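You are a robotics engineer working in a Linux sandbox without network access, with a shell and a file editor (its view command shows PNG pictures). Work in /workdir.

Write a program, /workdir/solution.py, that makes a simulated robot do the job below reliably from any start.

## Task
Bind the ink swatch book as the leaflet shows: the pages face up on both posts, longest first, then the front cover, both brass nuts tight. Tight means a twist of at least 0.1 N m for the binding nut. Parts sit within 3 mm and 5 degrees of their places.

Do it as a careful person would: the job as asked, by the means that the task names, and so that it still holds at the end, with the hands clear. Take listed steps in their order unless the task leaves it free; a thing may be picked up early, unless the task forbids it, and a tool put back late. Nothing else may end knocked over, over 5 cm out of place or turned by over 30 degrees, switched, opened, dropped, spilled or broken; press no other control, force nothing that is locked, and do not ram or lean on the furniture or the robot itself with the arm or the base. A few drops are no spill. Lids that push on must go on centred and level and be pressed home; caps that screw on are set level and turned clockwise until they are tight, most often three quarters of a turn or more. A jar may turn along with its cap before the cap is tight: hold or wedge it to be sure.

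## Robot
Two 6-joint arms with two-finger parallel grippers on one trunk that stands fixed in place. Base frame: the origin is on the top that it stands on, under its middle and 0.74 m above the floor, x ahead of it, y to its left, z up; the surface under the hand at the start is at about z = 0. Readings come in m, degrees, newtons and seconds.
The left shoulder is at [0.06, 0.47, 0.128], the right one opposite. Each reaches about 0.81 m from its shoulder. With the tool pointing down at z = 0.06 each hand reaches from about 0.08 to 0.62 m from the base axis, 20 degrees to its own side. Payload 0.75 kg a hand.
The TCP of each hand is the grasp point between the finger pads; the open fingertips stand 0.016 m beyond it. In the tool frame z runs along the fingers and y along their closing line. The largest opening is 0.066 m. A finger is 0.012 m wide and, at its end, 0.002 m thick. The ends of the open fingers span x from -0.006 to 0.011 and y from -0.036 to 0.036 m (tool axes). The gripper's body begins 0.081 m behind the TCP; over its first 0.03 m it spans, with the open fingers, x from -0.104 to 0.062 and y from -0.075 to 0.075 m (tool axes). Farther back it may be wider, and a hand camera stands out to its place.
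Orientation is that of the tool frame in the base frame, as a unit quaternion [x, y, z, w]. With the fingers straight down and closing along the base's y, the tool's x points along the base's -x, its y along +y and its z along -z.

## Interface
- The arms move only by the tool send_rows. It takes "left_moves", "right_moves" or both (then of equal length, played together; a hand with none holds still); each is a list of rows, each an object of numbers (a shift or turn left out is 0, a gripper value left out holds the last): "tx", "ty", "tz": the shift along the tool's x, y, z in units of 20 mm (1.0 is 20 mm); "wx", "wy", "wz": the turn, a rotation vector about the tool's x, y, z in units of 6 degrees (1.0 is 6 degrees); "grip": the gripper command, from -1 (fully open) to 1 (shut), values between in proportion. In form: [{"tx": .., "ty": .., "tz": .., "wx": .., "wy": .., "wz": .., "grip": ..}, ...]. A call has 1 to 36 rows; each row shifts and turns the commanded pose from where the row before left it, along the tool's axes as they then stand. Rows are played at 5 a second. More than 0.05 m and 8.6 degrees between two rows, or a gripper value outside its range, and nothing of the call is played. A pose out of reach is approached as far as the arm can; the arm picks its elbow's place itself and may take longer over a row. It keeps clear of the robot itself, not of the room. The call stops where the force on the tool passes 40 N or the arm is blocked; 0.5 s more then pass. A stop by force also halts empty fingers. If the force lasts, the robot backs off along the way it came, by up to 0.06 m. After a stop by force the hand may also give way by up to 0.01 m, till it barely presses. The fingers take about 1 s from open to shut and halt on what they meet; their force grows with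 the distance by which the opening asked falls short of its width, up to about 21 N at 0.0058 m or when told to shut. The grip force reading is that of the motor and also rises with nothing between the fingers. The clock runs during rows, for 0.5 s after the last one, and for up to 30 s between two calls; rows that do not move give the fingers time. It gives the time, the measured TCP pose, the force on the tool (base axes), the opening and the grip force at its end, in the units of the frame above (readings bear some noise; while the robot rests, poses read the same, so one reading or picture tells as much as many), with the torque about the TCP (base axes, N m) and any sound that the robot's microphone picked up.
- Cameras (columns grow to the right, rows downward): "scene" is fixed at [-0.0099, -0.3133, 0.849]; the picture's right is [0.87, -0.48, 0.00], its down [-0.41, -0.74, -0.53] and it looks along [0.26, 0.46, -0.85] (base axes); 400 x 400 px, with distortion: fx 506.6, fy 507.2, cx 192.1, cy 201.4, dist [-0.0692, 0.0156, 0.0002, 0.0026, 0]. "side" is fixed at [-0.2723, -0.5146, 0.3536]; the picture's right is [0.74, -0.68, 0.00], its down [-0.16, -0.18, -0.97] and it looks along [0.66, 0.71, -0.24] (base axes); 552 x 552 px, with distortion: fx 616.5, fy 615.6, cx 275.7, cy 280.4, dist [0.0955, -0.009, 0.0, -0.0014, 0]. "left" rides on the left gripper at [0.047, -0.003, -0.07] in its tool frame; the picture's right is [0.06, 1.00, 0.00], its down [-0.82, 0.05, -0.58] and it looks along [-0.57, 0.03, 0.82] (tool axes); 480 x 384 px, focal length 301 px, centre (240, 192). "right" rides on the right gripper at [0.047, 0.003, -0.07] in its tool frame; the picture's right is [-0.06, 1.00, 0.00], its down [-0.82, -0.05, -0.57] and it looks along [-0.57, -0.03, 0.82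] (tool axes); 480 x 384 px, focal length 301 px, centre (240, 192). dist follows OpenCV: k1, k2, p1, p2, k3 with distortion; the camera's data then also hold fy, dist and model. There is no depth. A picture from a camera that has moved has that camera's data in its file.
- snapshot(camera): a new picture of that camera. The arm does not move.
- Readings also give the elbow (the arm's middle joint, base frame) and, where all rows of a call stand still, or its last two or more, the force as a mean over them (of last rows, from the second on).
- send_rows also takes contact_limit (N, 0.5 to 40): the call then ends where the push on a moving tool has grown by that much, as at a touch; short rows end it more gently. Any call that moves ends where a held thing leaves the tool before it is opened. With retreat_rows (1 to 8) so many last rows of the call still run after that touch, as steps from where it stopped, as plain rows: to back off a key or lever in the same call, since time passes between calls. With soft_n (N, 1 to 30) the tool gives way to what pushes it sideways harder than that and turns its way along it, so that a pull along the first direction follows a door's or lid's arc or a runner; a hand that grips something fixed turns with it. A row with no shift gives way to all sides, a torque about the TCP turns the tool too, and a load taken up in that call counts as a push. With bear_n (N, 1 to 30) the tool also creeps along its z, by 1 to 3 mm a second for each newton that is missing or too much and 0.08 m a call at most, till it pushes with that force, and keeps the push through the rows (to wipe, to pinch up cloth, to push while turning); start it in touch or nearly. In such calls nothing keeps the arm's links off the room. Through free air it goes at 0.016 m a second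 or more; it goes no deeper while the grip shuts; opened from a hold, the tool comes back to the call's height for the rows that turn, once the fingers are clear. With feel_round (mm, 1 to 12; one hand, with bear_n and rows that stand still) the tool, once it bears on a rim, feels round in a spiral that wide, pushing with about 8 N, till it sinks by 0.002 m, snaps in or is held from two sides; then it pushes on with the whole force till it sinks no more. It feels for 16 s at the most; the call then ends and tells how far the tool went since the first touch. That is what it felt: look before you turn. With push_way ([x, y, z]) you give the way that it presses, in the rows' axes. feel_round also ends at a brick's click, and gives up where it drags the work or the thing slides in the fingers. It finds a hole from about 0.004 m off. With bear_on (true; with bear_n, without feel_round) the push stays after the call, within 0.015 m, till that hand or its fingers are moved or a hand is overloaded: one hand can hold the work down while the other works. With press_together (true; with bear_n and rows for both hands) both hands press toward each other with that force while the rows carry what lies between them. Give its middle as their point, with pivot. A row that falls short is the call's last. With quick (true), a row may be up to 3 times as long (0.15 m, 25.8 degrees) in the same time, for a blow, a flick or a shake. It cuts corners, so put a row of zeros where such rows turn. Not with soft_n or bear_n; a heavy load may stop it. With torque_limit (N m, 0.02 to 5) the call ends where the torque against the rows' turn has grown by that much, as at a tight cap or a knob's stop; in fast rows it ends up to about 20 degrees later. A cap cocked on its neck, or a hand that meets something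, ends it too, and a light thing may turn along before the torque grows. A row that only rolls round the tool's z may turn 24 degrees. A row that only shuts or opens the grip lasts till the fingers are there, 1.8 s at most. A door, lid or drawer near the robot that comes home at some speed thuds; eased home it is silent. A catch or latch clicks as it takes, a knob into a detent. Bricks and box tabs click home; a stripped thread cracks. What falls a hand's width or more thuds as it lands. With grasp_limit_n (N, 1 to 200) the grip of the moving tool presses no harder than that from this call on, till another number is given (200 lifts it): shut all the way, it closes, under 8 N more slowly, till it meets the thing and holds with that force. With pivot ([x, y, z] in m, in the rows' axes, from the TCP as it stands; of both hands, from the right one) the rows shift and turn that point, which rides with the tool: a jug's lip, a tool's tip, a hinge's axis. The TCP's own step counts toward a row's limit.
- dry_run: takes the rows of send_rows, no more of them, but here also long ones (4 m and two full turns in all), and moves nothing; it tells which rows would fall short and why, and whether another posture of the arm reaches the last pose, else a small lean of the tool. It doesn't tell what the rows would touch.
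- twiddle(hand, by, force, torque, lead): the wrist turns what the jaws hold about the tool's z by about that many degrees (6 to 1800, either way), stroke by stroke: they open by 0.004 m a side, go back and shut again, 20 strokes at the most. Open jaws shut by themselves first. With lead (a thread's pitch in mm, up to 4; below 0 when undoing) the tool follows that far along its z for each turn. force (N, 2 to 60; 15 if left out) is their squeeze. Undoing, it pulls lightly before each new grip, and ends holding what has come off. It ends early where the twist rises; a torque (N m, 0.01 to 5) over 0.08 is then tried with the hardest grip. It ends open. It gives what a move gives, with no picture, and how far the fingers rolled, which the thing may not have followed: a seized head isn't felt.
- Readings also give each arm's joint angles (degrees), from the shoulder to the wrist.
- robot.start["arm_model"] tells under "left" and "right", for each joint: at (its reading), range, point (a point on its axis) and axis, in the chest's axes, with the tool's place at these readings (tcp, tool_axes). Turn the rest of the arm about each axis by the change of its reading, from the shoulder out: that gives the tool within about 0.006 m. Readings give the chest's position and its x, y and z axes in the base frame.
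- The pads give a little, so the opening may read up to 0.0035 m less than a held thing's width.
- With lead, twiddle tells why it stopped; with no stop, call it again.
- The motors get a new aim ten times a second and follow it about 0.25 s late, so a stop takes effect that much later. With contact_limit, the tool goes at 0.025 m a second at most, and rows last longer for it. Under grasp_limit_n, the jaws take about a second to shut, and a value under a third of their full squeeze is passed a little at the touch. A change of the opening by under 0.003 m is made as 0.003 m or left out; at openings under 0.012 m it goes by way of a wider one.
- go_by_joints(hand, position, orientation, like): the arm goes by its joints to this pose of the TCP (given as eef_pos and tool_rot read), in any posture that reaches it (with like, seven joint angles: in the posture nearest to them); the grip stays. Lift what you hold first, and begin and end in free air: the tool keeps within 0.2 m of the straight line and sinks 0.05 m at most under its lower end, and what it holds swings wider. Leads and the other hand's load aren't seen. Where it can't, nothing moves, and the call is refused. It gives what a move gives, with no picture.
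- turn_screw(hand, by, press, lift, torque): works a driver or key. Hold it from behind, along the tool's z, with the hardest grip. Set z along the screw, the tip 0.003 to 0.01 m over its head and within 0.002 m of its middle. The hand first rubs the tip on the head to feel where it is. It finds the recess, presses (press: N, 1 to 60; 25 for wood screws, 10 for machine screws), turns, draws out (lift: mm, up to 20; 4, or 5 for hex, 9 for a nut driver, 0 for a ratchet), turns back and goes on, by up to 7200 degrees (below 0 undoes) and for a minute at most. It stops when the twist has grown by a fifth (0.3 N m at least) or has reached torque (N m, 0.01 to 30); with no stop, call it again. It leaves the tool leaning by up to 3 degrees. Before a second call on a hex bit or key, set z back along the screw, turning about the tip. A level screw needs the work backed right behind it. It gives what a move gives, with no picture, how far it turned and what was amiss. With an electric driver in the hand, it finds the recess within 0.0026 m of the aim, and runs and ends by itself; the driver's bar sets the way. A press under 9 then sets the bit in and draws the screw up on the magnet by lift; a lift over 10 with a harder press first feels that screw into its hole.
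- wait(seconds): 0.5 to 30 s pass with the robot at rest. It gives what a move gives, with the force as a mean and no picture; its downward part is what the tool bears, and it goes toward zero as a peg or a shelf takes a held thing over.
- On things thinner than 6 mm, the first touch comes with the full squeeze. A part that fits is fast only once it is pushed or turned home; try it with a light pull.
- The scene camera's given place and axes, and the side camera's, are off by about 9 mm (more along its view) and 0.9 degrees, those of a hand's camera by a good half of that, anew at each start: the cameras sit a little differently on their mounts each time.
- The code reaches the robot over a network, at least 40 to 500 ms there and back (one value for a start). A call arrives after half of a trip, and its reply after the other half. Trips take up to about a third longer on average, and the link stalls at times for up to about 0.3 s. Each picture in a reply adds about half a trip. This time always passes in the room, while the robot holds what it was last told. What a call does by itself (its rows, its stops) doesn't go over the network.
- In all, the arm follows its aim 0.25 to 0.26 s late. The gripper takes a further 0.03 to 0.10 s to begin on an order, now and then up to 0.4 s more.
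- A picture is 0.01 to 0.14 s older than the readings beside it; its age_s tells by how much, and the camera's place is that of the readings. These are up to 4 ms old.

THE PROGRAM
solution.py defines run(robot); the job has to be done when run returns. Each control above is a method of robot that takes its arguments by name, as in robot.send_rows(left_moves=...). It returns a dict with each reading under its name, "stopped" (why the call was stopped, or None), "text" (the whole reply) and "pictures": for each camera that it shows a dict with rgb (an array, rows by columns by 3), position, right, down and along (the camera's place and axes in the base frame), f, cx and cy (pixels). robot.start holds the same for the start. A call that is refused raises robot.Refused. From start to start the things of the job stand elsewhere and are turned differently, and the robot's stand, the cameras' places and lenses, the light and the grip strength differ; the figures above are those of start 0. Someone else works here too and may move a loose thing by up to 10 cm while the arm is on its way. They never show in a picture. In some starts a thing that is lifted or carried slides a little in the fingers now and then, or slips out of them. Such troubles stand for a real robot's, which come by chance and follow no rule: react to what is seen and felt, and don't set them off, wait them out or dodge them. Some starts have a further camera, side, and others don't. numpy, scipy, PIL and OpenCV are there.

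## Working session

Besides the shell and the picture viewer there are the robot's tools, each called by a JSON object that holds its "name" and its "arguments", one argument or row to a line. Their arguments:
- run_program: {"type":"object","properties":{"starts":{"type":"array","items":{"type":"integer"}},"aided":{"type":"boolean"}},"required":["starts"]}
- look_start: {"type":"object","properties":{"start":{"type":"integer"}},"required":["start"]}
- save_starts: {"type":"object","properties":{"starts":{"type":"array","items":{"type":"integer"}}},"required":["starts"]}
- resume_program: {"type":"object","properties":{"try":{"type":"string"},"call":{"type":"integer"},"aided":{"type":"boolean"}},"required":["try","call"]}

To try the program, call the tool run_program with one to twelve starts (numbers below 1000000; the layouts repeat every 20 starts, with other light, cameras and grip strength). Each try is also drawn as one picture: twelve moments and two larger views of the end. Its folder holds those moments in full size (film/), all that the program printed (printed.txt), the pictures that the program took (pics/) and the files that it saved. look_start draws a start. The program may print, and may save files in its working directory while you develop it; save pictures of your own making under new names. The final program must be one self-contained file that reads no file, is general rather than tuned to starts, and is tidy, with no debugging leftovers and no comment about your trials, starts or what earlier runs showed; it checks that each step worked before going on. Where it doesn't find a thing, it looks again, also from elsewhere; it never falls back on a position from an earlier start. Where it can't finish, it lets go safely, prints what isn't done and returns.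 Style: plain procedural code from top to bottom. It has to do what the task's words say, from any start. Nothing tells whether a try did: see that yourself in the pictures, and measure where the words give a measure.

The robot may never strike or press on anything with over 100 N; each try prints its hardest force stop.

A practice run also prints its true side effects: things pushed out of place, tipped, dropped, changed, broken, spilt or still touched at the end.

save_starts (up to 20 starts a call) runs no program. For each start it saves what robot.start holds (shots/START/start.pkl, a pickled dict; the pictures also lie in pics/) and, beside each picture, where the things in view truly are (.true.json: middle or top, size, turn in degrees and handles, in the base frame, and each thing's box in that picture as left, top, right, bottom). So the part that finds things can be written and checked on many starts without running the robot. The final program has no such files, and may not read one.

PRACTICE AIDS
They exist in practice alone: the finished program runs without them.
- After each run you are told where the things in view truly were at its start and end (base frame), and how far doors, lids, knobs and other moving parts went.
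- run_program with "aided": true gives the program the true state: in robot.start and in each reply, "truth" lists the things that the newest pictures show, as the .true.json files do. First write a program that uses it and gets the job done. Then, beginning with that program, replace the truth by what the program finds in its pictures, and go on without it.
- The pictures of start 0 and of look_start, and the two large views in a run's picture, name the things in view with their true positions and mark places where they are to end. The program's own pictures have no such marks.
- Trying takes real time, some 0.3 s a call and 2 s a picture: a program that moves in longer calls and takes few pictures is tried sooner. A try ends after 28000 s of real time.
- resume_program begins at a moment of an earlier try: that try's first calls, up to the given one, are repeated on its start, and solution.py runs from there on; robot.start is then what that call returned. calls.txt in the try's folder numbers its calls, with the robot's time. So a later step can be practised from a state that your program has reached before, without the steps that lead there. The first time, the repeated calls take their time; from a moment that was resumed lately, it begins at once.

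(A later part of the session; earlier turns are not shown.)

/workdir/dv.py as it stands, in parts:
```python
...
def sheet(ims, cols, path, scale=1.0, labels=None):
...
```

```bash
cd /workdir && cat src/a_base.py src/b_vision.py
```

```text
"""Bind the ink swatch book: six pages and the front cover onto two posts, then two nuts.

Places are kept in the book's frame: origin at the back cover's flush end, on its centre line
and on the board; x along the cover, y toward the posts, z up. A sheet has the same frame on
its top face, a nut has its frame in the middle of its top face.
"""
import cv2
import numpy as np
from numpy.linalg import inv, norm
from scipy.ndimage import gaussian_filter1d
from scipy.optimize import least_squares
from scipy.spatial.transform import Rotation

MM = 0.001
DEG = np.pi / 180

# The parts (mm), in the leaflet's order.
SHEETS = {"purple": 156, "blue": 148, "green": 140, "yellow": 132, "pink": 124, "red": 116,
          "cover": 106}
HOLES = np.array([[13.0, 15.0], [93.0, 15.0]])
SHEET_THICKNESS = 3 * MM
POST_TOP = 35 * MM
RAIL_TOP = 9 * MM
NUT_HEIGHT = 12 * MM
BOARD_TOP = 6 * MM
GRID_PITCH = 25.32
COLOURS = {"board": (72, 73, 77), "purple": (130, 72, 160), "blue": (48, 84, 142),
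           "green": (58, 135, 72), "yellow": (195, 145, 38), "pink": (235, 155, 172),
           "red": (170, 40, 48), "cover": (50, 49, 52), "white": (230, 226, 215),
           "label": (222, 200, 148), "wood": (200, 162, 112), "brass": (170, 125, 42),
           "hole": (22, 22, 22)}

JOINTS = [0, 1, 3, 4, 5, 6]


class Unfinished(Exception):
    """A step that could not be done."""


# ---------------------------------------------------------------- poses

def pose(shift=(0, 0, 0), turn=(0, 0, 0)):
    matrix = np.eye(4)
    matrix[:3, :3] = cv2.Rodrigues(np.array(turn, float))[0]
    matrix[:3, 3] = shift
    return matrix


def yawed(shift, yaw):
    return pose(shift, (0, 0, yaw))


def turn_of(matrix):
    return Rotation.from_matrix(matrix[:3, :3]).as_rotvec()


def yaw_of(matrix):
    return np.arctan2(matrix[1, 0], matrix[0, 0])


def tilt_of(matrix):
    return np.arccos(min(abs(matrix[2, 2]), 1.0))


def difference(start, end):
    """Shift and turn from start to end, in the axes of start."""
    step = inv(start) @ end
    return np.r_[step[:3, 3], turn_of(step)]


def between(start, end, share):
    step = difference(start, end) * share
    return start @ pose(step[:3], step[3:])


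def apply(matrix, points):
    return np.asarray(points) @ matrix[:3, :3].T + matrix[:3, 3]


def from_axes(position, *axes):
    matrix = pose(position)
    matrix[:3, :3] = Rotation.from_matrix(np.column_stack(axes)).as_matrix()
    return matrix


def tool_down(position, heading, lean):
    """Fingers down, the camera's side toward heading, the fingertips leaning that way."""
    return yawed(position, heading) @ pose(turn=(np.pi, 0, 0)) @ pose(turn=(0, lean, 0))


# ---------------------------------------------------------------- models of the parts
# A model is an array of short edge pieces: middle, half length, the direction to the inner
# side, and the change of log colour toward that side (all zero for a thin light line).

def contrast(inner, outer):
    return np.log((np.array(COLOURS[inner]) + 15.0) / (np.array(COLOURS[outer]) + 15.0))


def line_pieces(start, end, height, change, step=8.0, trim=1.5):
    start, end = np.array(start, float), np.array(end, float)
    length = norm(end - start)
    way = (end - start) / length
    count = max(1, round((length - 2 * trim) / step))
    half = (length - 2 * trim) / count / 2
    return [np.r_[np.r_[start + way * (trim + half * (2 * i + 1)), height, way * half, 0,
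                        -way[1], way[0], 0] * MM, change] for i in range(count)]


def outline_pieces(corners, height, change):
    return [piece for i, corner in enumerate(corners)
            for piece in line_pieces(corners[i - 1], corner, height, change)]


def box_pieces(x0, x1, y0, y1, change):
    return outline_pieces([(x0, y0), (x1, y0), (x1, y1), (x0, y1)], 0, change)


def circle_pieces(middle, radius, change, count):
    ways = [np.array([np.cos(a), np.sin(a)]) for a in np.arange(count) * 2 * np.pi / count]
    return [np.r_[np.r_[middle + radius * way, 0, -way[1] * 2 * radius / count,
                        way[0] * 2 * radius / count, 0, -way, 0] * MM, change] for way in ways]


def sheet_model(name):
    length = SHEETS[name]
    if name == "cover":
        pieces = box_pieces(18, 88, -22, 0, contrast("label", name))
    else:
        pieces = (box_pieces(0, length, -26, 26, contrast(name, "board"))
                  + box_pieces(4, length - 12, -22, 4, contrast("white", name)))
    for hole in HOLES:
        pieces += circle_pieces(hole, 3.3, contrast("hole", name), 8)
    return np.array(pieces)


def nut_model():
    middle = np.zeros(2)
    return np.array(circle_pieces(middle, 11.8, contrast("brass", "board"), 24)
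                    + circle_pieces(middle, 2.7, contrast("hole", "brass"), 12))


def jig_model():
    bracket = np.array([(-10.4, -36.4), (23.5, -36.4), (23.5, -26.6), (-0.5, -26.6),
                        (-0.5, 26.6), (23.5, 26.6), (23.5, 36.4), (-10.4, 36.4)])
    change = contrast("wood", "board")
    return np.array(outline_pieces(bracket, 3.5, change)
                    + outline_pieces((164, 0) - bracket, 3.5, change))


def grid_model():
    pieces = []
    for x in 81.9 + GRID_PITCH * np.arange(-12, 13):
        for y in 59.8 + GRID_PITCH * np.arange(-5, 6):
            for end in ((x + GRID_PITCH, y), (x, y + GRID_PITCH)):
                pieces += line_pieces((x, y), end, 0, np.zeros(3), step=GRID_PITCH, trim=0.5)
    pieces = np.array(pieces)
    return pieces[(abs(pieces[:, 0] - 82 * MM) > 95 * MM) | (abs(pieces[:, 1]) > 37 * MM)]


MODELS = {name: sheet_model(name) for name in SHEETS}
MODELS.update(nut=nut_model(), jig=jig_model())
MODELS["board"] = np.vstack([MODELS["jig"], grid_model()])


# ---------------------------------------------------------------- finding models in pictures

def line_layer(rgb):
    """Thin light lines, in units of the picture's grain; nothing near strong edges."""
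    grey = np.log(rgb.mean(axis=2) + 15)
    wide = cv2.GaussianBlur(grey, (0, 0), 2.5)
    lines = cv2.GaussianBlur(grey, (0, 0), 0.8) - wide
    slope = np.hypot(*np.gradient(wide))
    calm = cv2.dilate(slope, np.ones((7, 7), np.uint8)) < 0.02
    grain = 1.5 * np.median(abs(lines[calm])) + 0.0005 if calm.any() else 1.0
    return np.clip(lines / grain, -4, 4) * calm


def project(view, points):
    """Pixels of points given in the camera's frame."""
    return points[..., :2] / np.maximum(points[..., 2:], MM) * view["f"] + view["centre"]


def hide(view, points):
    """A copy of the view in which the hull of these points (camera frame) is not looked at."""
    hull = cv2.convexHull(np.clip(project(view, points), -4000, 4000).astype(np.int32))
    return dict(view, free=cv2.fillConvexPoly(view["free"].copy(), hull, 0))


def is_free(view, pixels):
    height, width = view["free"].shape
    column, row = np.round(pixels).astype(int).T
    inside = (column >= 3) & (column < width - 3) & (row >= 3) & (row < height - 3)
    return inside & (view["free"][row.clip(0, height - 1), column.clip(0, width - 1)] > 0)


def edge_profiles(view, placed, model, reach):
    """How well each visible piece matches at each offset across it; 1 is a clear match."""
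    middle = project(view, apply(placed, model[:, :3]))
    half = project(view, apply(placed, model[:, :3] + model[:, 3:6])) - middle
    inward = project(view, apply(placed, model[:, :3] + model[:, 6:9])) - middle
    shown = (is_free(view, middle) & is_free(view, middle + 0.7 * half)
             & is_free(view, middle - 0.7 * half))
    model, middle, half, inward = model[shown], middle[shown], half[shown], inward[shown]
    across = half[:, ::-1] * (-1, 1) / (norm(half, axis=1, keepdims=True) + 1e-9)
    across *= np.sign((across * inward).sum(axis=1, keepdims=True))
    offsets = np.arange(-reach - 3, reach + 3.1, 0.5)
    if not len(model):
        return model, middle, across, offsets[6:-6], np.zeros((0, len(offsets) - 12))
    along = np.linspace(-1, 1, 25)
    spots = (middle[:, None, None] + along[:, None, None] * half[:, None, None]
             + offsets[:, None] * across[:, None, None]).astype(np.float32)
    values = cv2.remap(view["layers"], spots.reshape(len(model), -1, 2), None, cv2.INTER_LINEAR,
                       borderMode=cv2.BORDER_REPLICATE)
    values = values.reshape(len(model), len(along), len(offsets), 4).mean(axis=1)
    colour = values[..., :3] / (values[..., :3].mean(axis=1, keepdims=True) + 15)
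    change = model[:, 9:]
    size = (change ** 2).sum(axis=1, keepdims=True)
    slope = np.einsum("nsc,nc->ns", gaussian_filter1d(colour, 1.8, axis=1, order=1), change)
    match = np.where(size > 0, 12 * slope / np.maximum(size, 1e-9), values[..., 3] / 2.5)
    return model, middle, across, offsets[6:-6], match[:, 6:-6]


def best_picture_shift(across, offsets, match):
    """The shift in the picture that lines up the most pieces."""
    steps = offsets[::2]
    shifts = np.stack(np.meshgrid(steps, steps), axis=-1).reshape(-1, 2)
    shifts = shifts[norm(shifts, axis=1) <= offsets[-1]]
    index = np.round((shifts @ across.T - offsets[0]) * 2).astype(int)
    blurred = gaussian_filter1d(match.clip(0, 1), offsets[-1] / 4, axis=1)
    return shifts[blurred[np.arange(len(match)), index].sum(axis=1).argmax()]


def fit_model(view, guess, model, spread, reach=8):
    """Refine a model's pose in the camera's frame. spread: how far it may shift and turn.

    Returns the pose, the number of pieces that match and the share of those in view.
    """
    pivot = np.zeros(3)
    state = np.zeros(6)
    placed = guess
    for stage, radius in enumerate([reach, max(reach // 2, 4), 4, 3, 3]):
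        seen, middle, across, offsets, match = edge_profiles(view, placed, model, radius)
        if len(seen) < 8:
            return guess, 0, 0.0
        expected = np.zeros(len(seen))
        if stage == 0:
            pivot = seen[:, :3].mean(axis=0)
            expected = across @ best_picture_shift(across, offsets, match)
        inner = match[:, 1:-1]
        peaks = (inner >= match[:, :-2]) & (inner > match[:, 2:]) & (inner > 0.2)
        nearness = np.exp(-((offsets[1:-1] - expected[:, None]) / radius) ** 2)
        index = (peaks * np.tanh(inner) * nearness).argmax(axis=1) + 1
        before, peak, after = (match[np.arange(len(seen)), index + k] for k in (-1, 0, 1))
        found = offsets[index] + 0.25 * (before - after) / np.minimum(before - 2 * peak + after, -1e-9)
        trust = peaks.any(axis=1) * np.tanh(2 * peak.clip(0)) ** 2
        target = middle + np.where(trust > 0, found, 0)[:, None] * across
        misses = np.where(trust > 0, found - expected, 0)
        for width in np.geomspace(radius / 1.5, radius / 5, 4):
            weight = trust / (1 + (misses / width) ** 2) ** 2 / (width / 1.5) ** 2
            slopes = piece_slopes(view, placed, seen[:, :3], pivot, across)
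            misses = ((target - project(view, apply(placed, seen[:, :3]))) * across).sum(axis=1)
            state += np.linalg.solve(slopes.T @ (slopes * weight[:, None]) + np.diag(spread ** -2.0),
                                     slopes.T @ (weight * misses) - state / spread ** 2)
            placed = guess @ pose(pivot + state[:3], state[3:]) @ pose(-pivot)
            misses = ((target - project(view, apply(placed, seen[:, :3]))) * across).sum(axis=1)
    matched = int(((trust > 0) & (abs(misses) < 0.8)).sum())
    return placed, matched, matched / len(seen)


def piece_slopes(view, placed, points, pivot, across):
    """Pixels that each piece moves across itself per shift and turn of the model."""
    spots = apply(placed, points)
    depth = spots[:, 2:]
    push = np.c_[across, -(across * spots[:, :2] / depth).sum(axis=1)] * view["f"] / depth
    push = push @ placed[:3, :3]
    return np.c_[push, np.cross(points - pivot, push)]


def spread_of(shift, lift, tilt, yaw):
    return np.array([shift * MM, shift * MM, lift * MM, tilt * DEG, tilt * DEG, yaw * DEG])


def search_model(view, camera, model, height, middle, radius, yaws, cell=2 * MM):
    """Poses of a level model within radius of middle, the best first, each with its score."""
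    centre = model[:, :3].mean(axis=0)
    margin = int(np.ceil(norm(model[:, :2] - centre[:2], axis=1).max() / cell)) + 1
    count = 2 * int(radius / cell) + 1
    ticks = (np.arange(2 * (count + 2 * margin)) - count - 2 * margin + 0.5) * cell / 2
    xs, ys = np.meshgrid(middle[0] + ticks, middle[1] + ticks)
    ground = np.stack([xs, ys, np.full_like(xs, height + centre[2])], axis=-1)
    pixels = project(view, apply(inv(camera), ground)).astype(np.float32)
    top = cv2.remap(view["layers"][..., :3], pixels, None, cv2.INTER_LINEAR,
                    borderMode=cv2.BORDER_REPLICATE)
    free = cv2.remap(view["free"], pixels, None, cv2.INTER_NEAREST)[::2, ::2]
    top = np.log(cv2.GaussianBlur(cv2.resize(top, free.shape[::-1], interpolation=cv2.INTER_AREA),
                                  (0, 0), 0.7) + 15)
    slope_y, slope_x = np.gradient(top, axis=(0, 1))
    changes, kinds = np.unique(model[:, 9:], axis=0, return_inverse=True)
    fields = []
    for change in changes:
        dx, dy = (slope @ (change / (change @ change)).astype(np.float32) for slope in (slope_x, slope_y))
        scale = free / np.sqrt(dx ** 2 + dy ** 2 + 0.12 ** 2)
        fields.append((dx * scale, dy * scale))
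    best, best_yaw = np.full((count, count), -1.0), np.zeros((count, count))
    for yaw in yaws:
        turn = yawed((0, 0, 0), yaw)
        cells = np.round(apply(turn, model[:, :3] - centre)[:, :2] / cell).astype(int) + margin
        score = np.zeros((count, count), np.float32)
        for (i, j), (nx, ny, _), kind in zip(cells, apply(turn, model[:, 6:9] / MM), kinds.ravel()):
            dx, dy = fields[kind]
            score += float(nx) * dx[j:j + count, i:i + count] + float(ny) * dy[j:j + count, i:i + count]
        best_yaw[score > best] = yaw
        best = np.maximum(best, score)
    results = []
    for _ in range(4):
        j, i = np.unravel_index(best.argmax(), best.shape)
        spot = np.r_[middle[:2] + (np.array([i, j]) - count // 2) * cell, height]
        results.append((best[j, i] / len(model), yawed(spot, best_yaw[j, i]) @ pose(-centre * (1, 1, 0))))
        cv2.circle(best, (int(i), int(j)), int(6 * MM / cell), -1.0, -1)
    return results
```

```bash
cd /workdir && cat src/c_arm.py src/dev.py exp_cal.py build.py dv.py
```

```text
# ---------------------------------------------------------------- the arms
# The readings come from the motors. Each arm learns from its own pictures of the board how
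# they relate to the truth: where the book lies, the joints' offsets, the camera's seat.

DOUBT = np.r_[[50 * MM] * 2, 3 * MM, [0.3 * DEG] * 2, 15 * DEG,
              0.1 * DEG, [1.5 * DEG] * 2, [3 * DEG] * 3,
              [4 * MM] * 3, [0.6 * DEG] * 3,
              [1 * DEG] * 2, [3 * DEG] * 2]


def read_pose(reply, hand):
    matrix = pose(reply[hand + "_eef_pos"])
    matrix[:3, :3] = Rotation.from_quat(reply[hand + "_tool_rot"]).as_matrix()
    return matrix


def camera_of(picture):
    return from_axes(picture["position"], picture["right"], picture["down"], picture["along"])


def make_arm(robot, hand):
    start = robot.start
    model = start["arm_model"][hand]
    chest = np.array(start["chest position"])
    axes = np.array(model["axis"])[JOINTS]
    tool = read_pose(start, hand)
    arm = {"robot": robot, "hand": hand, "side": 1 if hand == "left" else -1,
           "zero": np.array(model["at"])[JOINTS] * DEG,
           "range": np.array(model["range"])[JOINTS] * DEG,
           "points": np.array(model["point"])[JOINTS] + chest,
           "axes": axes / norm(axes, axis=1, keepdims=True),
           "tool": from_axes(model["tcp"] + chest, *model["tool_axes"]),
           "seat": inv(tool) @ camera_of(start["pictures"][hand]),
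           "command": tool, "book": np.eye(4), "errors": np.zeros(len(DOUBT)),
           "trim": np.eye(4), "fixes": []}
    note_reply(arm, start)
    return arm


def forward(arm, joints):
    """The tool's pose and its Jacobian, in the base frame."""
    chain = np.eye(4)
    points, axes = [], []
    for point, axis, angle in zip(arm["points"], arm["axes"], joints - arm["zero"]):
        points.append(apply(chain, point))
        axes.append(chain[:3, :3] @ axis)
        link = pose(turn=axis * angle)
        link[:3, 3] = point - link[:3, :3] @ point
        chain = chain @ link
    tool = chain @ arm["tool"]
    return tool, np.r_[np.cross(axes, tool[:3, 3] - np.array(points)).T, np.array(axes).T]


def solve_joints(arm, target, joints, place=None):
    """Joints near the given ones that bring the tool to target, and the distance left."""
    joints = joints.copy()
    for _ in range(40):
        tool, jacobian = forward(arm, joints)
        miss = difference(place(arm, joints) if place else tool, target)
        miss = np.r_[tool[:3, :3] @ miss[:3], tool[:3, :3] @ miss[3:]]
        if norm(miss) < 1e-5:
            break
        step = np.linalg.solve(jacobian.T @ jacobian + 1e-5 * np.eye(6), jacobian.T @ miss)
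        joints += step / max(1, abs(step).max() / 0.3)
        joints[2] = max(joints[2], arm["range"][2, 0])
    return joints, norm(miss)


def modelled_tool(arm, joints, errors):
    levers = forward(arm, joints)[1][2, 1:5]
    true_joints = joints + errors[6:12] + np.r_[0, errors[18:] * levers, 0]
    return inv(arm["book"] @ pose(errors[:3], errors[3:6])) @ forward(arm, true_joints)[0]


def tool_at(arm, joints=None):
    """Where the tool truly is in the book's frame, now or at the given readings."""
    return modelled_tool(arm, arm["joints"] if joints is None else joints, arm["errors"]) @ arm["trim"]


def camera_seat(arm, errors=None):
    errors = arm["errors"] if errors is None else errors
    return pose(errors[12:15], errors[15:18]) @ arm["seat"]


def camera_at(arm):
    return tool_at(arm) @ camera_seat(arm)


def anchor(arm, camera):
    """Make the arm's model agree with a measured pose of its camera."""
    arm["trim"] = inv(modelled_tool(arm, arm["joints"], arm["errors"])) @ camera @ inv(camera_seat(arm))


def learn(arm, camera):
    """Add a measured pose of the camera and estimate the arm's errors anew."""
    arm["fixes"].append((arm["joints"], camera))

    def misses(scaled):
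        errors = scaled * DOUBT
        seat = camera_seat(arm, errors)
        rows = [difference(modelled_tool(arm, joints, errors) @ seat, seen) / spread_of(0.5, 0.5, 0.15, 0.15)
                for joints, seen in arm["fixes"]]
        return np.r_[np.ravel(rows), scaled]

    arm["errors"] = least_squares(misses, arm["errors"] / DOUBT, max_nfev=6).x * DOUBT
    anchor(arm, camera)


def note_reply(arm, reply):
    hand = arm["hand"]
    rough = np.array(reply[hand + "_joint angles"])[JOINTS] * DEG
    arm["joints"] = solve_joints(arm, read_pose(reply, hand), rough)[0]
    arm["gap"] = reply[hand + "_finger_gap"]
    arm["reply"] = reply


def play(arm, commands, **options):
    """Play commanded poses (base frame), one a row. Returns why it was stopped, if it was."""
    grip = options.pop("grip", None)
    for first in range(0, len(commands), 36):
        rows = []
        for command in commands[first:first + 36]:
            step = difference(arm["command"], command) / np.repeat([20 * MM, 6 * DEG], 3)
            rows.append(dict(zip(("tx", "ty", "tz", "wx", "wy", "wz"), step.tolist())))
            if grip is not None:
                rows[-1]["grip"] = float(grip)
            arm["command"] = command
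        reply = arm["robot"].send_rows(**{arm["hand"] + "_moves": rows}, **options)
        note_reply(arm, reply)
        if reply["stopped"]:
            arm["command"] = read_pose(reply, arm["hand"])
            return reply["stopped"]
    return None


def glide(arm, target, stride=25 * MM, **options):
    """Go straight to a commanded pose, starting and ending gently."""
    start = arm["command"]
    step = difference(start, target)
    count = int(np.ceil(max(norm(step[:3]) / stride, norm(step[3:]) / (5.4 * DEG), 1e-6)))
    shares = np.arange(1, count + 1) / count
    shares = shares ** 2 * (3 - 2 * shares)
    return play(arm, [between(start, target, share) for share in shares], **options)


def fingers_in_view(arm, view):
    """The view with the fingers blanked out."""
    outline = np.array([(13, 0, 19), (-9, 0, 19), (-30, 0, -45), (30, 0, -45), (30, 30, -45),
                        (-30, 30, -45), (13, 5, 19)]) * MM + (0, arm["gap"] / 2 - 2 * MM, 0)
    for side in (1, -1):
        view = hide(view, apply(inv(camera_seat(arm)), outline * (1, side, 1)))
    return view


def take_view(arm):
    picture = arm["robot"].snapshot(camera=arm["hand"])["pictures"][arm["hand"]]
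    rgb = picture["rgb"].astype(np.float32)
    view = {"layers": np.dstack([rgb, line_layer(rgb)]).astype(np.float32), "f": picture["f"],
            "centre": np.array([picture["cx"], picture["cy"]]) - 0.5,
            "free": np.ones(rgb.shape[:2], np.uint8)}
    return fingers_in_view(arm, view)


import pickle as _pickle, traceback as _tb, builtins as _b
LOG=[]
_TXT=[]
def dprint(*a):
    _TXT.append('[%d] '%sum(e['kind']=='call' for e in LOG)+' '.join(str(x) for x in a))
class _Proxy:
    def __init__(s,r): s.r=r; s.start=r.start; s.Refused=r.Refused
    def __getattr__(s,n):
        f=getattr(s.r,n)
        def g(**k):
            r=f(**k); LOG.append(dict(kind='call',name=n,args=k,r=r)); return r
        return g
def dlog(kind,**k): LOG.append(dict(kind=kind,**k))
def print(*a):
    dprint('PRINT',*a); _b.print(*a)
_run=run
def run(robot):
    np.set_printoptions(precision=2,suppress=True,linewidth=200)
    LOG.append(dict(kind='start',r=robot.start))
    try: _run(_Proxy(robot))
    except Exception: print(_tb.format_exc())
    finally:
        _pickle.dump(LOG,open('log.pkl','wb')); open('dev.txt','w').write('\n'.join(_TXT)+'\n')
def jig_fix(arm,radius,yaws,middle=None):
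    view=take_view(arm); C=camera_at(arm)
    best=None
    for s,P in search_model(view,C,MODELS['jig'],0.0,np.array([.082,0]) if middle is None else middle,radius,yaws):
        T,n,sh=fit_model(view,inv(C)@P,MODELS['jig'],spread_of(10,10,3,5))
        T,n2,sh2=fit_model(view,T,MODELS['board'],spread_of(10,10,3,5))
        T,n2,sh2=fit_model(view,T,MODELS['board'],spread_of(10,10,3,5),4)
        if best is None or n2>best[0]: best=(n2,sh2,n,sh,s,T)
        if sh>.8 and sh2>.45: break
    dprint(arm['hand'],'jigfix',np.array(best[:5]),'miss',difference(C,inv(best[5]))/np.repeat([MM,DEG],3))
    return inv(best[5]),view
def grid_fix(arm):
    view=take_view(arm); C=camera_at(arm)
    T,n,sh=fit_model(view,inv(C),MODELS['board'],spread_of(5,5,1,1),10)
    T,n,sh=fit_model(view,T,MODELS['board'],spread_of(5,5,1,1),4)
    dprint(arm['hand'],'gridfix',n,round(sh,2),'miss',difference(C,inv(T))/np.repeat([MM,DEG],3))
    return inv(T),view,sh
def goto(arm,target):
    q,miss=solve_joints(arm,target,arm['joints'],tool_at)
    if miss>1e-3 or (q<arm['range'][:,0]+.05).any() or (q>arm['range'][:,1]-.05).any() or q[2]<20*DEG: dprint('unreachable'); return False
    glide(arm,forward(arm,q)[0]); play(arm,[arm['command']]); return True
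def park(arm): glide(arm,tool_down((0.28,0.40*arm['side'],0.2),-90*DEG*arm['side'],25*DEG))
def run(robot):
    L,R=make_arm(robot,'left'),make_arm(robot,'right')
    park(R)
    glide(L,tool_down((0.30,0.12,0.24),-90*DEG,30*DEG))
    L['book']=yawed((0.28,0.19,BOARD_TOP),-90*DEG)
    C,v=jig_fix(L,.2,np.arange(-30,31,3)*DEG)
    L['book']=L['book']@camera_at(L)@inv(C); b=L['book']; L['book']=yawed((b[0,3],b[1,3],BOARD_TOP),yaw_of(b)); learn(L,C)
    for arm in (L,R):
        h0=0 if arm is L else np.pi; sd=arm['side']
        if arm is R: R['book']=L['book']@pose(L['errors'][:3],L['errors'][3:6])
        u0=.07 if arm is L else .13
        for k,(p,dh,lean) in enumerate([((u0,0,.13),0,30),((u0+.03,0.02,.09),35,20),((u0+.03,0.02,.09),80,0),((u0,0.0,.1),135,5),((u0,0.0,.08),60,30),((u0,0,.08),0,5),((u0-.03,0,.06),0,25),((u0,.15,.06),0,25),((u0-sd*.23,.15,.06),0,25),((u0-sd*.23,-.04,.06),0,25),((u0-sd*.2,.06,.12),70,0),((u0+sd*.2,.0,.07),0,28),((u0,0.08,.06),90,0),((u0,0.08,.06),45,0),((u0,0.08,.06),150,0),((u0,0.0,.06),0,25)]):
            if not goto(arm,tool_down(p,h0-sd*dh*DEG,lean*DEG)): continue
            if k<5: C,v=jig_fix(arm,.05,np.arange(-15,16,3)*DEG)
            else:
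                C,v,sh=grid_fix(arm)
                if sh<.35: continue
            learn(arm,C); dlog('fix',hand=arm['hand'],q=arm['joints'],C=C,cmd=arm['command'])
        e=arm['errors']; dprint('ERR book',e[:3]*1e3,e[3:6]/DEG,'off',e[6:12]/DEG,'seat',e[12:15]*1e3,e[15:18]/DEG,'sag',e[18:]/DEG)
        dlog('arm',arm={k:v for k,v in arm.items() if k!='robot'})
        glide(arm,pose((0,0,.08))@arm['command']); park(arm)
import sys
parts=sys.argv[1:]
open('solution.py','w').write(''.join(open(p).read() for p in parts))
import pickle, numpy as np, cv2
from PIL import Image
def sheet(ims, cols, path, scale=1.0, labels=None):
    ims=[cv2.resize(i,None,fx=scale,fy=scale,interpolation=cv2.INTER_CUBIC if scale>1 else cv2.INTER_AREA) if scale!=1 else i.copy() for i in ims]
    h=max(i.shape[0] for i in ims); w=max(i.shape[1] for i in ims)
    rows=(len(ims)+cols-1)//cols
    W=np.zeros((rows*h,cols*w,3),np.uint8)
    for k,i in enumerate(ims):
        if i.ndim==2: i=np.dstack([i]*3)
        i=np.ascontiguousarray(i)
        if labels: cv2.putText(i,str(labels[k]),(4,16),0,0.5,(0,255,255),1)
        W[(k//cols)*h:(k//cols)*h+i.shape[0],(k%cols)*w:(k%cols)*w+i.shape[1]]=i
    Image.fromarray(W).save(path)
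def plot(series, size=(600,280), title=''):
    im=np.full((size[1],size[0],3),255,np.uint8); cols=[(220,0,0),(0,0,220),(0,150,0),(200,120,0),(150,0,150),(0,150,150)]
    series=[np.c_[np.arange(len(s)),s] if np.ndim(s)==1 else np.array(s) for s in series]
    a=np.concatenate(series); lo=a.min(0); hi=a.max(0)+1e-9
    for s,c in zip(series,cols*5):
        p=(s-lo)/(hi-lo)*[size[0]-60,-(size[1]-30)]+[50,size[1]-15]; p=p.astype(np.int32)
        cv2.polylines(im,[p],False,c,1,cv2.LINE_AA)
        for q in p: cv2.circle(im,tuple(int(v) for v in q),2,c,-1)
    cv2.putText(im,'%.2f'%hi[1],(0,18),0,.4,(0,0,0)); cv2.putText(im,'%.2f'%lo[1],(0,size[1]-12),0,.4,(0,0,0)); cv2.putText(im,title,(size[0]//2,12),0,.45,(0,0,0))
    return im
```

```bash
cd /workdir && grep ERR runs/004_start*/dev.txt runs/003*/dev.txt | cut -c1-250; cat runs/004_start5/dev.txt | cut -c1-150; ls runs/004_start0 runs/004_start0/pics | head -60
```

```text
runs/004_start0/dev.txt:[51] ERR book [-23.38  21.96   1.  ] [-0.06 -0.34 -1.7 ] off [ 0.   -0.2   0.34 -3.86  1.01 -0.93] seat [ 3.73 -5.76 -2.51] [-0.26  0.49  0.04] sag [ 0.09 -0.38 -1.38  0.07]
runs/004_start0/dev.txt:[86] ERR book [ -1.84 -15.5   -3.37] [-0.05  0.2   0.11] off [-0.    0.24 -0.3   4.74 -0.14 -1.04] seat [ 2.42 -1.31  0.21] [-0.56  0.34 -0.04] sag [ 0.3  -0.05 -0.91 -0.15]
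runs/004_start15/dev.txt:[51] ERR book [7.45 3.44 0.11] [-0.15  0.15  2.34] off [ 0.    0.48 -0.27 -1.12 -2.04  1.93] seat [-2.14  6.47  7.01] [-0.2   0.42 -0.08] sag [ 0.4  -0.5   0.93  0.77]
runs/004_start15/dev.txt:[86] ERR book [ 1.84 -7.32  2.26] [ 0.4  -0.18 -0.58] off [-0.    0.02 -0.46  0.    0.4  -2.57] seat [-8.17  2.1   5.38] [-0.41 -0.31 -0.1 ] sag [ 0.22  0.23 -1.07  0.14]
runs/004_start5/dev.txt:[51] ERR book [11.62 -0.98  2.3 ] [0.34 0.08 2.73] off [-0.   -0.23 -0.32  1.17 -1.08  2.58] seat [ 2.37 -3.04 -3.1 ] [-0.05 -0.74 -0.1 ] sag [ 0.21 -0.41 -0.18  0.83]
runs/004_start5/dev.txt:[101] ERR book [ 2.45  6.46 -1.6 ] [-0.36  0.04 -0.26] off [ 0.   -0.15  0.19 -2.09 -1.16  2.19] seat [-6.3   5.36 -2.91] [-0.25 -0.06  0.09] sag [ 0.01 -0.23 -0.82 -1.33]
[3] left jigfix [183.     0.61  61.     1.     0.65] miss [-30.64  77.3   -1.11   1.29   1.9   -2.89]
[6] left jigfix [144.     0.89  62.     1.     0.95] miss [ 4.05  0.46 -1.23  0.16 -0.13  0.12]
[9] left jigfix [98.    0.93 35.    0.97  0.62] miss [ 0.28 -2.13 -0.05 -0.03 -0.18 -0.07]
[12] left jigfix [73.    0.65 30.    1.    0.52] miss [ 0.69 -1.22 -0.45 -0.09 -0.37  0.18]
[15] left jigfix [89.    0.63 22.    0.96  0.38] miss [-0.29  1.39  0.63  0.15  0.08  0.01]
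[18] left jigfix [72.    0.96 33.    0.97  0.55] miss [ 0.14 -0.02  0.08 -0.01  0.13 -0.05]
[21] left gridfix 77 0.55 miss [-0.23  0.49 -0.15  0.04 -0.02  0.09]
[24] left gridfix 65 0.94 miss [-0.1  -0.23 -0.19  0.04  0.17  0.  ]
[27] left gridfix 42 0.63 miss [ 0.6   0.32  0.49 -0.13 -0.27 -0.1 ]
[30] left gridfix 19 0.4 miss [ 0.27 -1.19 -0.38 -0.22  0.21  0.01]
[33] left gridfix 9 0.23 miss [ 1.65 -1.53 -0.73 -0.16 -0.59  0.07]
[36] left gridfix 40 0.43 miss [-1.36  0.31 -0.44  0.21  0.12  0.03]
[39] left gridfix 58 0.64 miss [ 0.81  1.29  1.76  0.14 -0.29 -0.01]
[42] left gridfix 39 0.59 miss [ 0.93 -0.38 -0.44  0.09 -0.01 -0.02]
[45] left gridfix 57 0.6 miss [-0.55 -0.29 -0.11 -0.29  0.03 -0.04]
[48] left gridfix 54 0.56 miss [ 0.73 -0.52 -0.14  0.04 -0.21  0.03]
[51] left gridfix 64 0.97 miss [-0.32  0.06 -0.33 -0.09  0.05  0.07]
[51] ERR book [11.62 -0.98  2.3 ] [0.34 0.08 2.73] off [-0.   -0.23 -0.32  1.17 -1.08  2.58] seat [ 2.37 -3.04 -3.1 ] [-0.05 -0.74 -0.1 ] sag [ 0.21 -
[56] right jigfix [84.    0.65 31.    1.    0.48] miss [ 2.49  6.14 -0.62 -0.01  1.56  1.64]
[59] right jigfix [78.    0.68 31.    1.    0.48] miss [ 5.75 -2.78 -1.07 -0.89  0.33  0.29]
[62] right jigfix [75.   0.7 18.   1.   0.3] miss [ 1.47  0.14 -0.39  0.06 -0.21 -0.03]
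[65] right jigfix [99.    0.64 27.    1.    0.45] miss [ 0.32 -0.25  0.09  0.28 -0.21 -0.13]
[68] right jigfix [64.    0.91 29.    1.    0.46] miss [-0.07  0.47 -0.39 -0.02 -0.06  0.08]
[71] right gridfix 70 0.49 miss [ 0.22 -0.49  0.1  -0.17 -0.07 -0.04]
[74] right gridfix 54 0.98 miss [-0.46 -0.58  0.18 -0.22  0.14 -0.04]
[77] right gridfix 39 0.66 miss [-0.03 -0.23 -1.23  0.49  0.01  0.06]
[80] right gridfix 17 0.5 miss [ 1.12 -1.01 -0.4  -0.14 -0.06 -0.1 ]
[83] right gridfix 13 0.45 miss [ 0.38  0.6  -0.36  0.01  0.01  0.05]
[86] right gridfix 33 0.46 miss [ 2.65  0.44  0.09  0.13 -0.51 -0.16]
[89] right gridfix 61 0.74 miss [-2.3  -1.6   1.57 -0.68  0.54  0.03]
[92] right gridfix 31 0.66 miss [-0.13  0.61  0.06  0.4  -0.12  0.01]
[95] right gridfix 59 0.57 miss [-0.06  0.34  0.32  0.03  0.01  0.04]
[98] right gridfix 58 0.64 miss [-0.42 -0.51 -0.41 -0.14  0.24  0.03]
[101] right gridfix 60 0.92 miss [ 0.15  0.49 -0.42  0.16 -0.   -0.06]
[101] ERR book [ 2.45  6.46 -1.6 ] [-0.36  0.04 -0.26] off [ 0.   -0.15  0.19 -2.09 -1.16  2.19] seat [-6.3   5.36 -2.91] [-0.25 -0.06  0.09] sag [ 0.
runs/004_start0:
calls.txt
dev.txt
film
film.png
log.pkl
pics
printed.txt
solution.py

runs/004_start0/pics:
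000_left.json
000_left.png
000_right.json
000_right.png
000_scene.json
000_scene.png
000_side.json
000_side.png
004_left.json
004_left.png
007_left.json
007_left.png
011_left.json
011_left.png
015_left.json
015_left.png
018_left.json
018_left.png
022_left.json
022_left.png
026_left.json
026_left.png
029_left.json
029_left.png
033_left.json
033_left.png
037_left.json
037_left.png
040_left.json
040_left.png
044_left.json
044_left.png
048_left.json
048_left.png
052_left.json
052_left.png
056_left.json
056_left.png
060_left.json
060_left.png
064_left.json
064_left.png
071_right.json
071_right.png
074_right.json
074_right.png
078_right.json
078_right.png
081_right.jsongrep: runs/003*/dev.txt: No such file or directory
```

View /workdir/start0/pics/000_side.png

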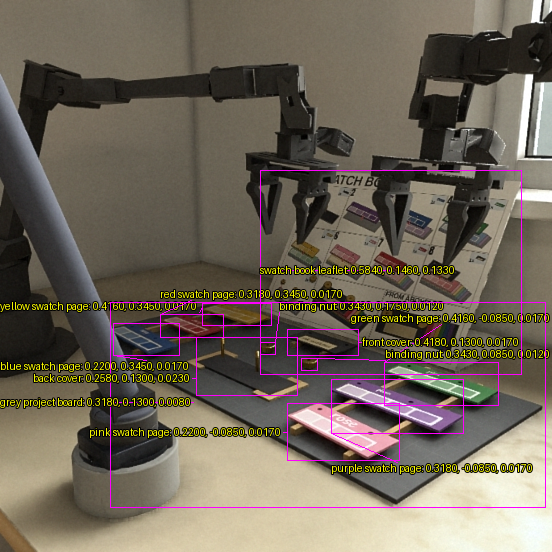

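```bash
cd /workdir && cat > c1.py <<'E'
import pickle,numpy as np
from dv import *
L=pickle.load(open('runs/004_start15/log.pkl','rb'))
ims=[(e['args']['camera'],e['r']['pictures'][e['args']['camera']]['rgb']) for e in L if e['kind']=='call' and e['name']=='snapshot']
sel=[0,2,6,7,9,13]
sheet([ims[i][1] for i in sel],3,'v/a.png',1.0,[ims[i][0]+str(i) for i in sel])
E
python3 c1.py
```

```text
(no output)
```

View /workdir/v/a.png

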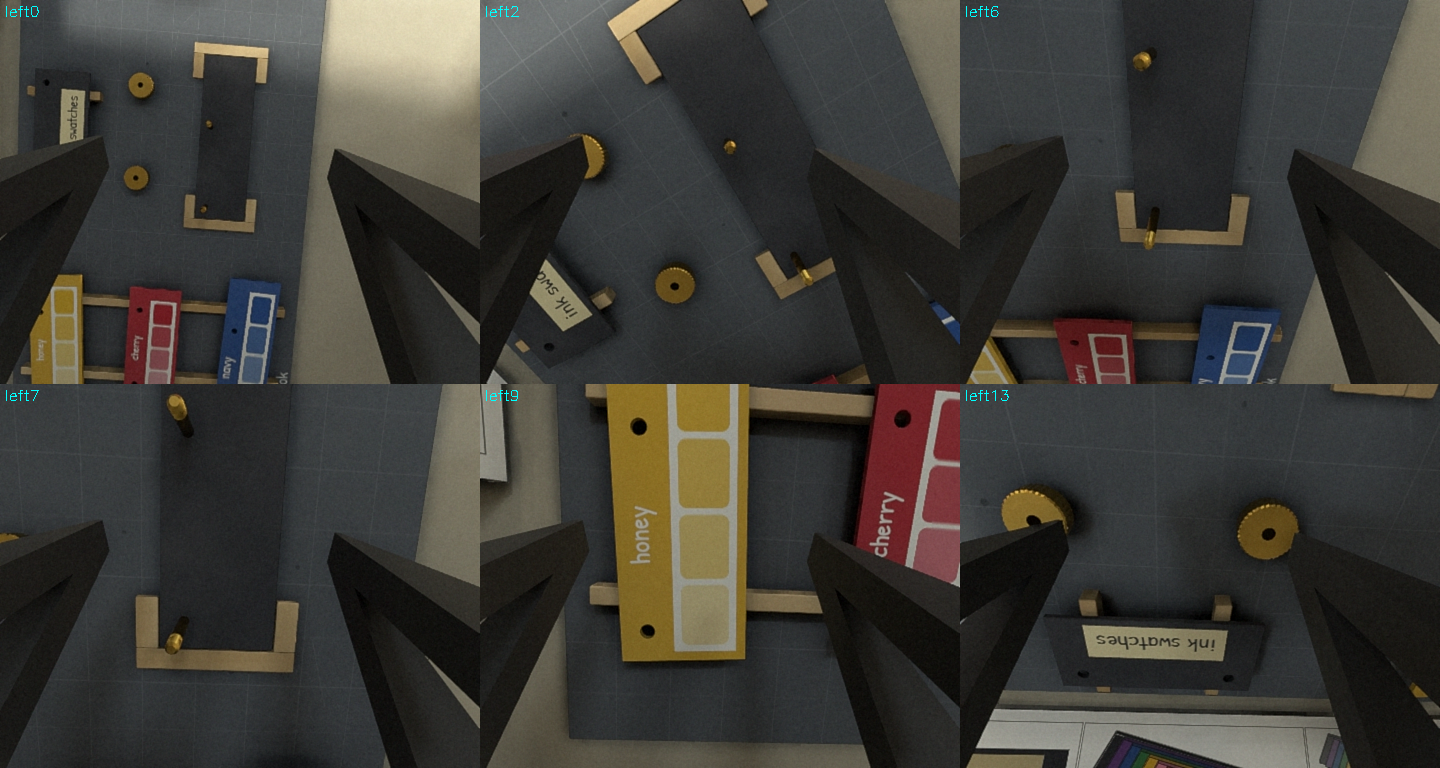

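```bash
cd /workdir && cat > c2.py <<'E'
import pickle,numpy as np
from dv import *
ims=[pickle.load(open(f'shots/{i}/start.pkl','rb'))['pictures']['scene']['rgb'] for i in range(20)]
sheet(ims,5,'v/a.png',0.6,list(range(20)))
E
python3 c2.py; sed -n 1,60p t1.py
```

```text
exec(open('src/a_base.py').read()+open('src/b_vision.py').read())
from dv import *
import time,json
from fit0 import FM
np.set_printoptions(precision=2,suppress=True,linewidth=170)
def mkview(p):
    rgb=p['rgb'].astype(np.float32)
    return dict(layers=np.dstack([rgb,line_layer(rgb)]).astype(np.float32),f=p['f'],centre=np.array([p['cx'],p['cy']])-.5,free=1-FM)
def draw(view,items,s=1):
    im=np.ascontiguousarray(view['layers'][...,:3].astype(np.uint8)); im=cv2.resize(im,None,fx=s,fy=s,interpolation=cv2.INTER_CUBIC)
    for placed,model in items:
        seen,mid,ac,off,m=edge_profiles(view,placed,model,3)
        for k in range(len(seen)):
            ok=m[k].max()>.2 and abs(off[m[k].argmax()])<=.8
            d=ac[k][::-1]*[-1,1]*2
            cv2.line(im,tuple(np.int32((mid[k]-d+.5)*s)),tuple(np.int32((mid[k]+d+.5)*s)),(0,255,0) if ok else (255,0,0))
    return im
if __name__=='__main__':
    ims=[]
    for i in [3,4,7,10,12,13,15,9]:
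        st=pickle.load(open(f'shots/{i}/start.pkl','rb')); p=st['pictures']['left']; v=mkview(p)
        C=from_axes(p['position'],p['right'],p['down'],p['along'])
        t=time.time(); items=[]
        r=search_model(v,C,MODELS['jig'],0.006,np.array([.3,.1]),.2,np.radians(np.arange(-120,-59,3)))
        print(i,[round(s,2) for s,_ in r],r[0][1][:3,3],np.degrees(yaw_of(r[0][1])),time.time()-t)
        T,n,sh=fit_model(v,inv(C)@r[0][1],MODELS['jig'],spread_of(10,10,3,5)); print('  jig',n,sh)
        T,n,sh=fit_model(v,T,MODELS['board'],spread_of(10,10,3,5)); print('  board',n,sh,time.time()-t)
        items.append((T,MODELS['board']))
        for name in ['red','cover','nut']:
            r=search_model(v,inv(T),MODELS[name],0.012,np.array([.08,.06]),.3,np.radians(np.arange(0,360,4)) if name!='nut' else [0])
            T2,n,sh=fit_model(v,T@r[0][1],MODELS[name],spread_of(10,3,1,5)); items.append((T2,MODELS[name]))
            print('  ',name,[round(s,2) for s,_ in r],(inv(T)@T2)[:3,3]*1e3,n,round(sh,2),round(time.time()-t,2))
        ims.append(draw(v,items)[:260])
    sheet(ims,4,'v/a.png')
```

View /workdir/v/a.png

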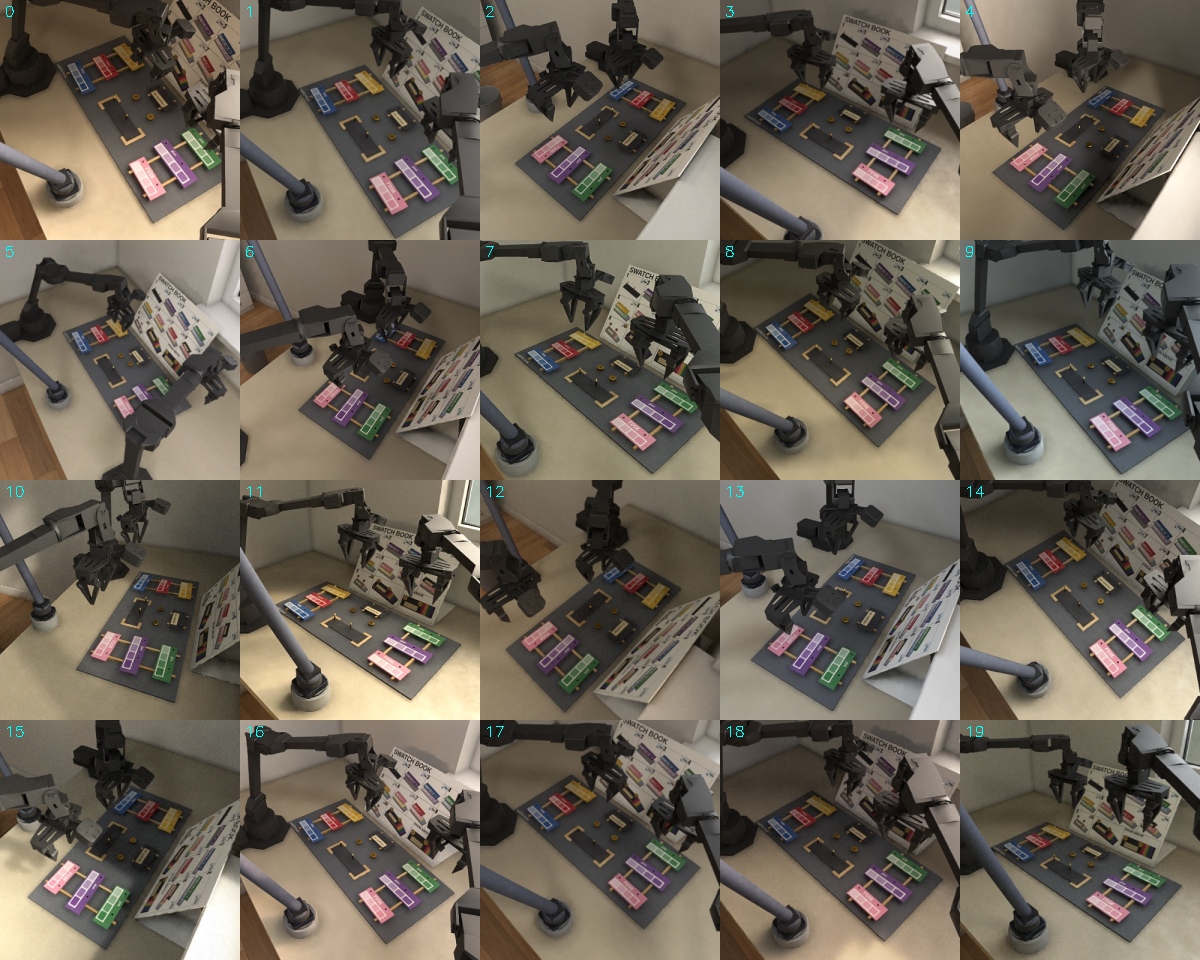

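```bash
cd /workdir && cat > c3.py <<'E'
import pickle,numpy as np
from dv import *
out=[];lab=[]
for s in (0,5,15):
  L=pickle.load(open(f'runs/004_start{s}/log.pkl','rb'))
  for h in ('left','right'):
    ims=[e['r']['pictures'][h]['rgb'] for e in L if e['kind']=='call' and e['name']=='snapshot' and e['args']['camera']==h]
    m=np.mean(ims[:7],axis=0); out.append(np.clip(m*2,0,255).astype(np.uint8)); lab.append(f'{s}{h}')
sheet(out,3,'v/a.png',1.0,lab)
E
python3 c3.py
```

```text
(no output)
```

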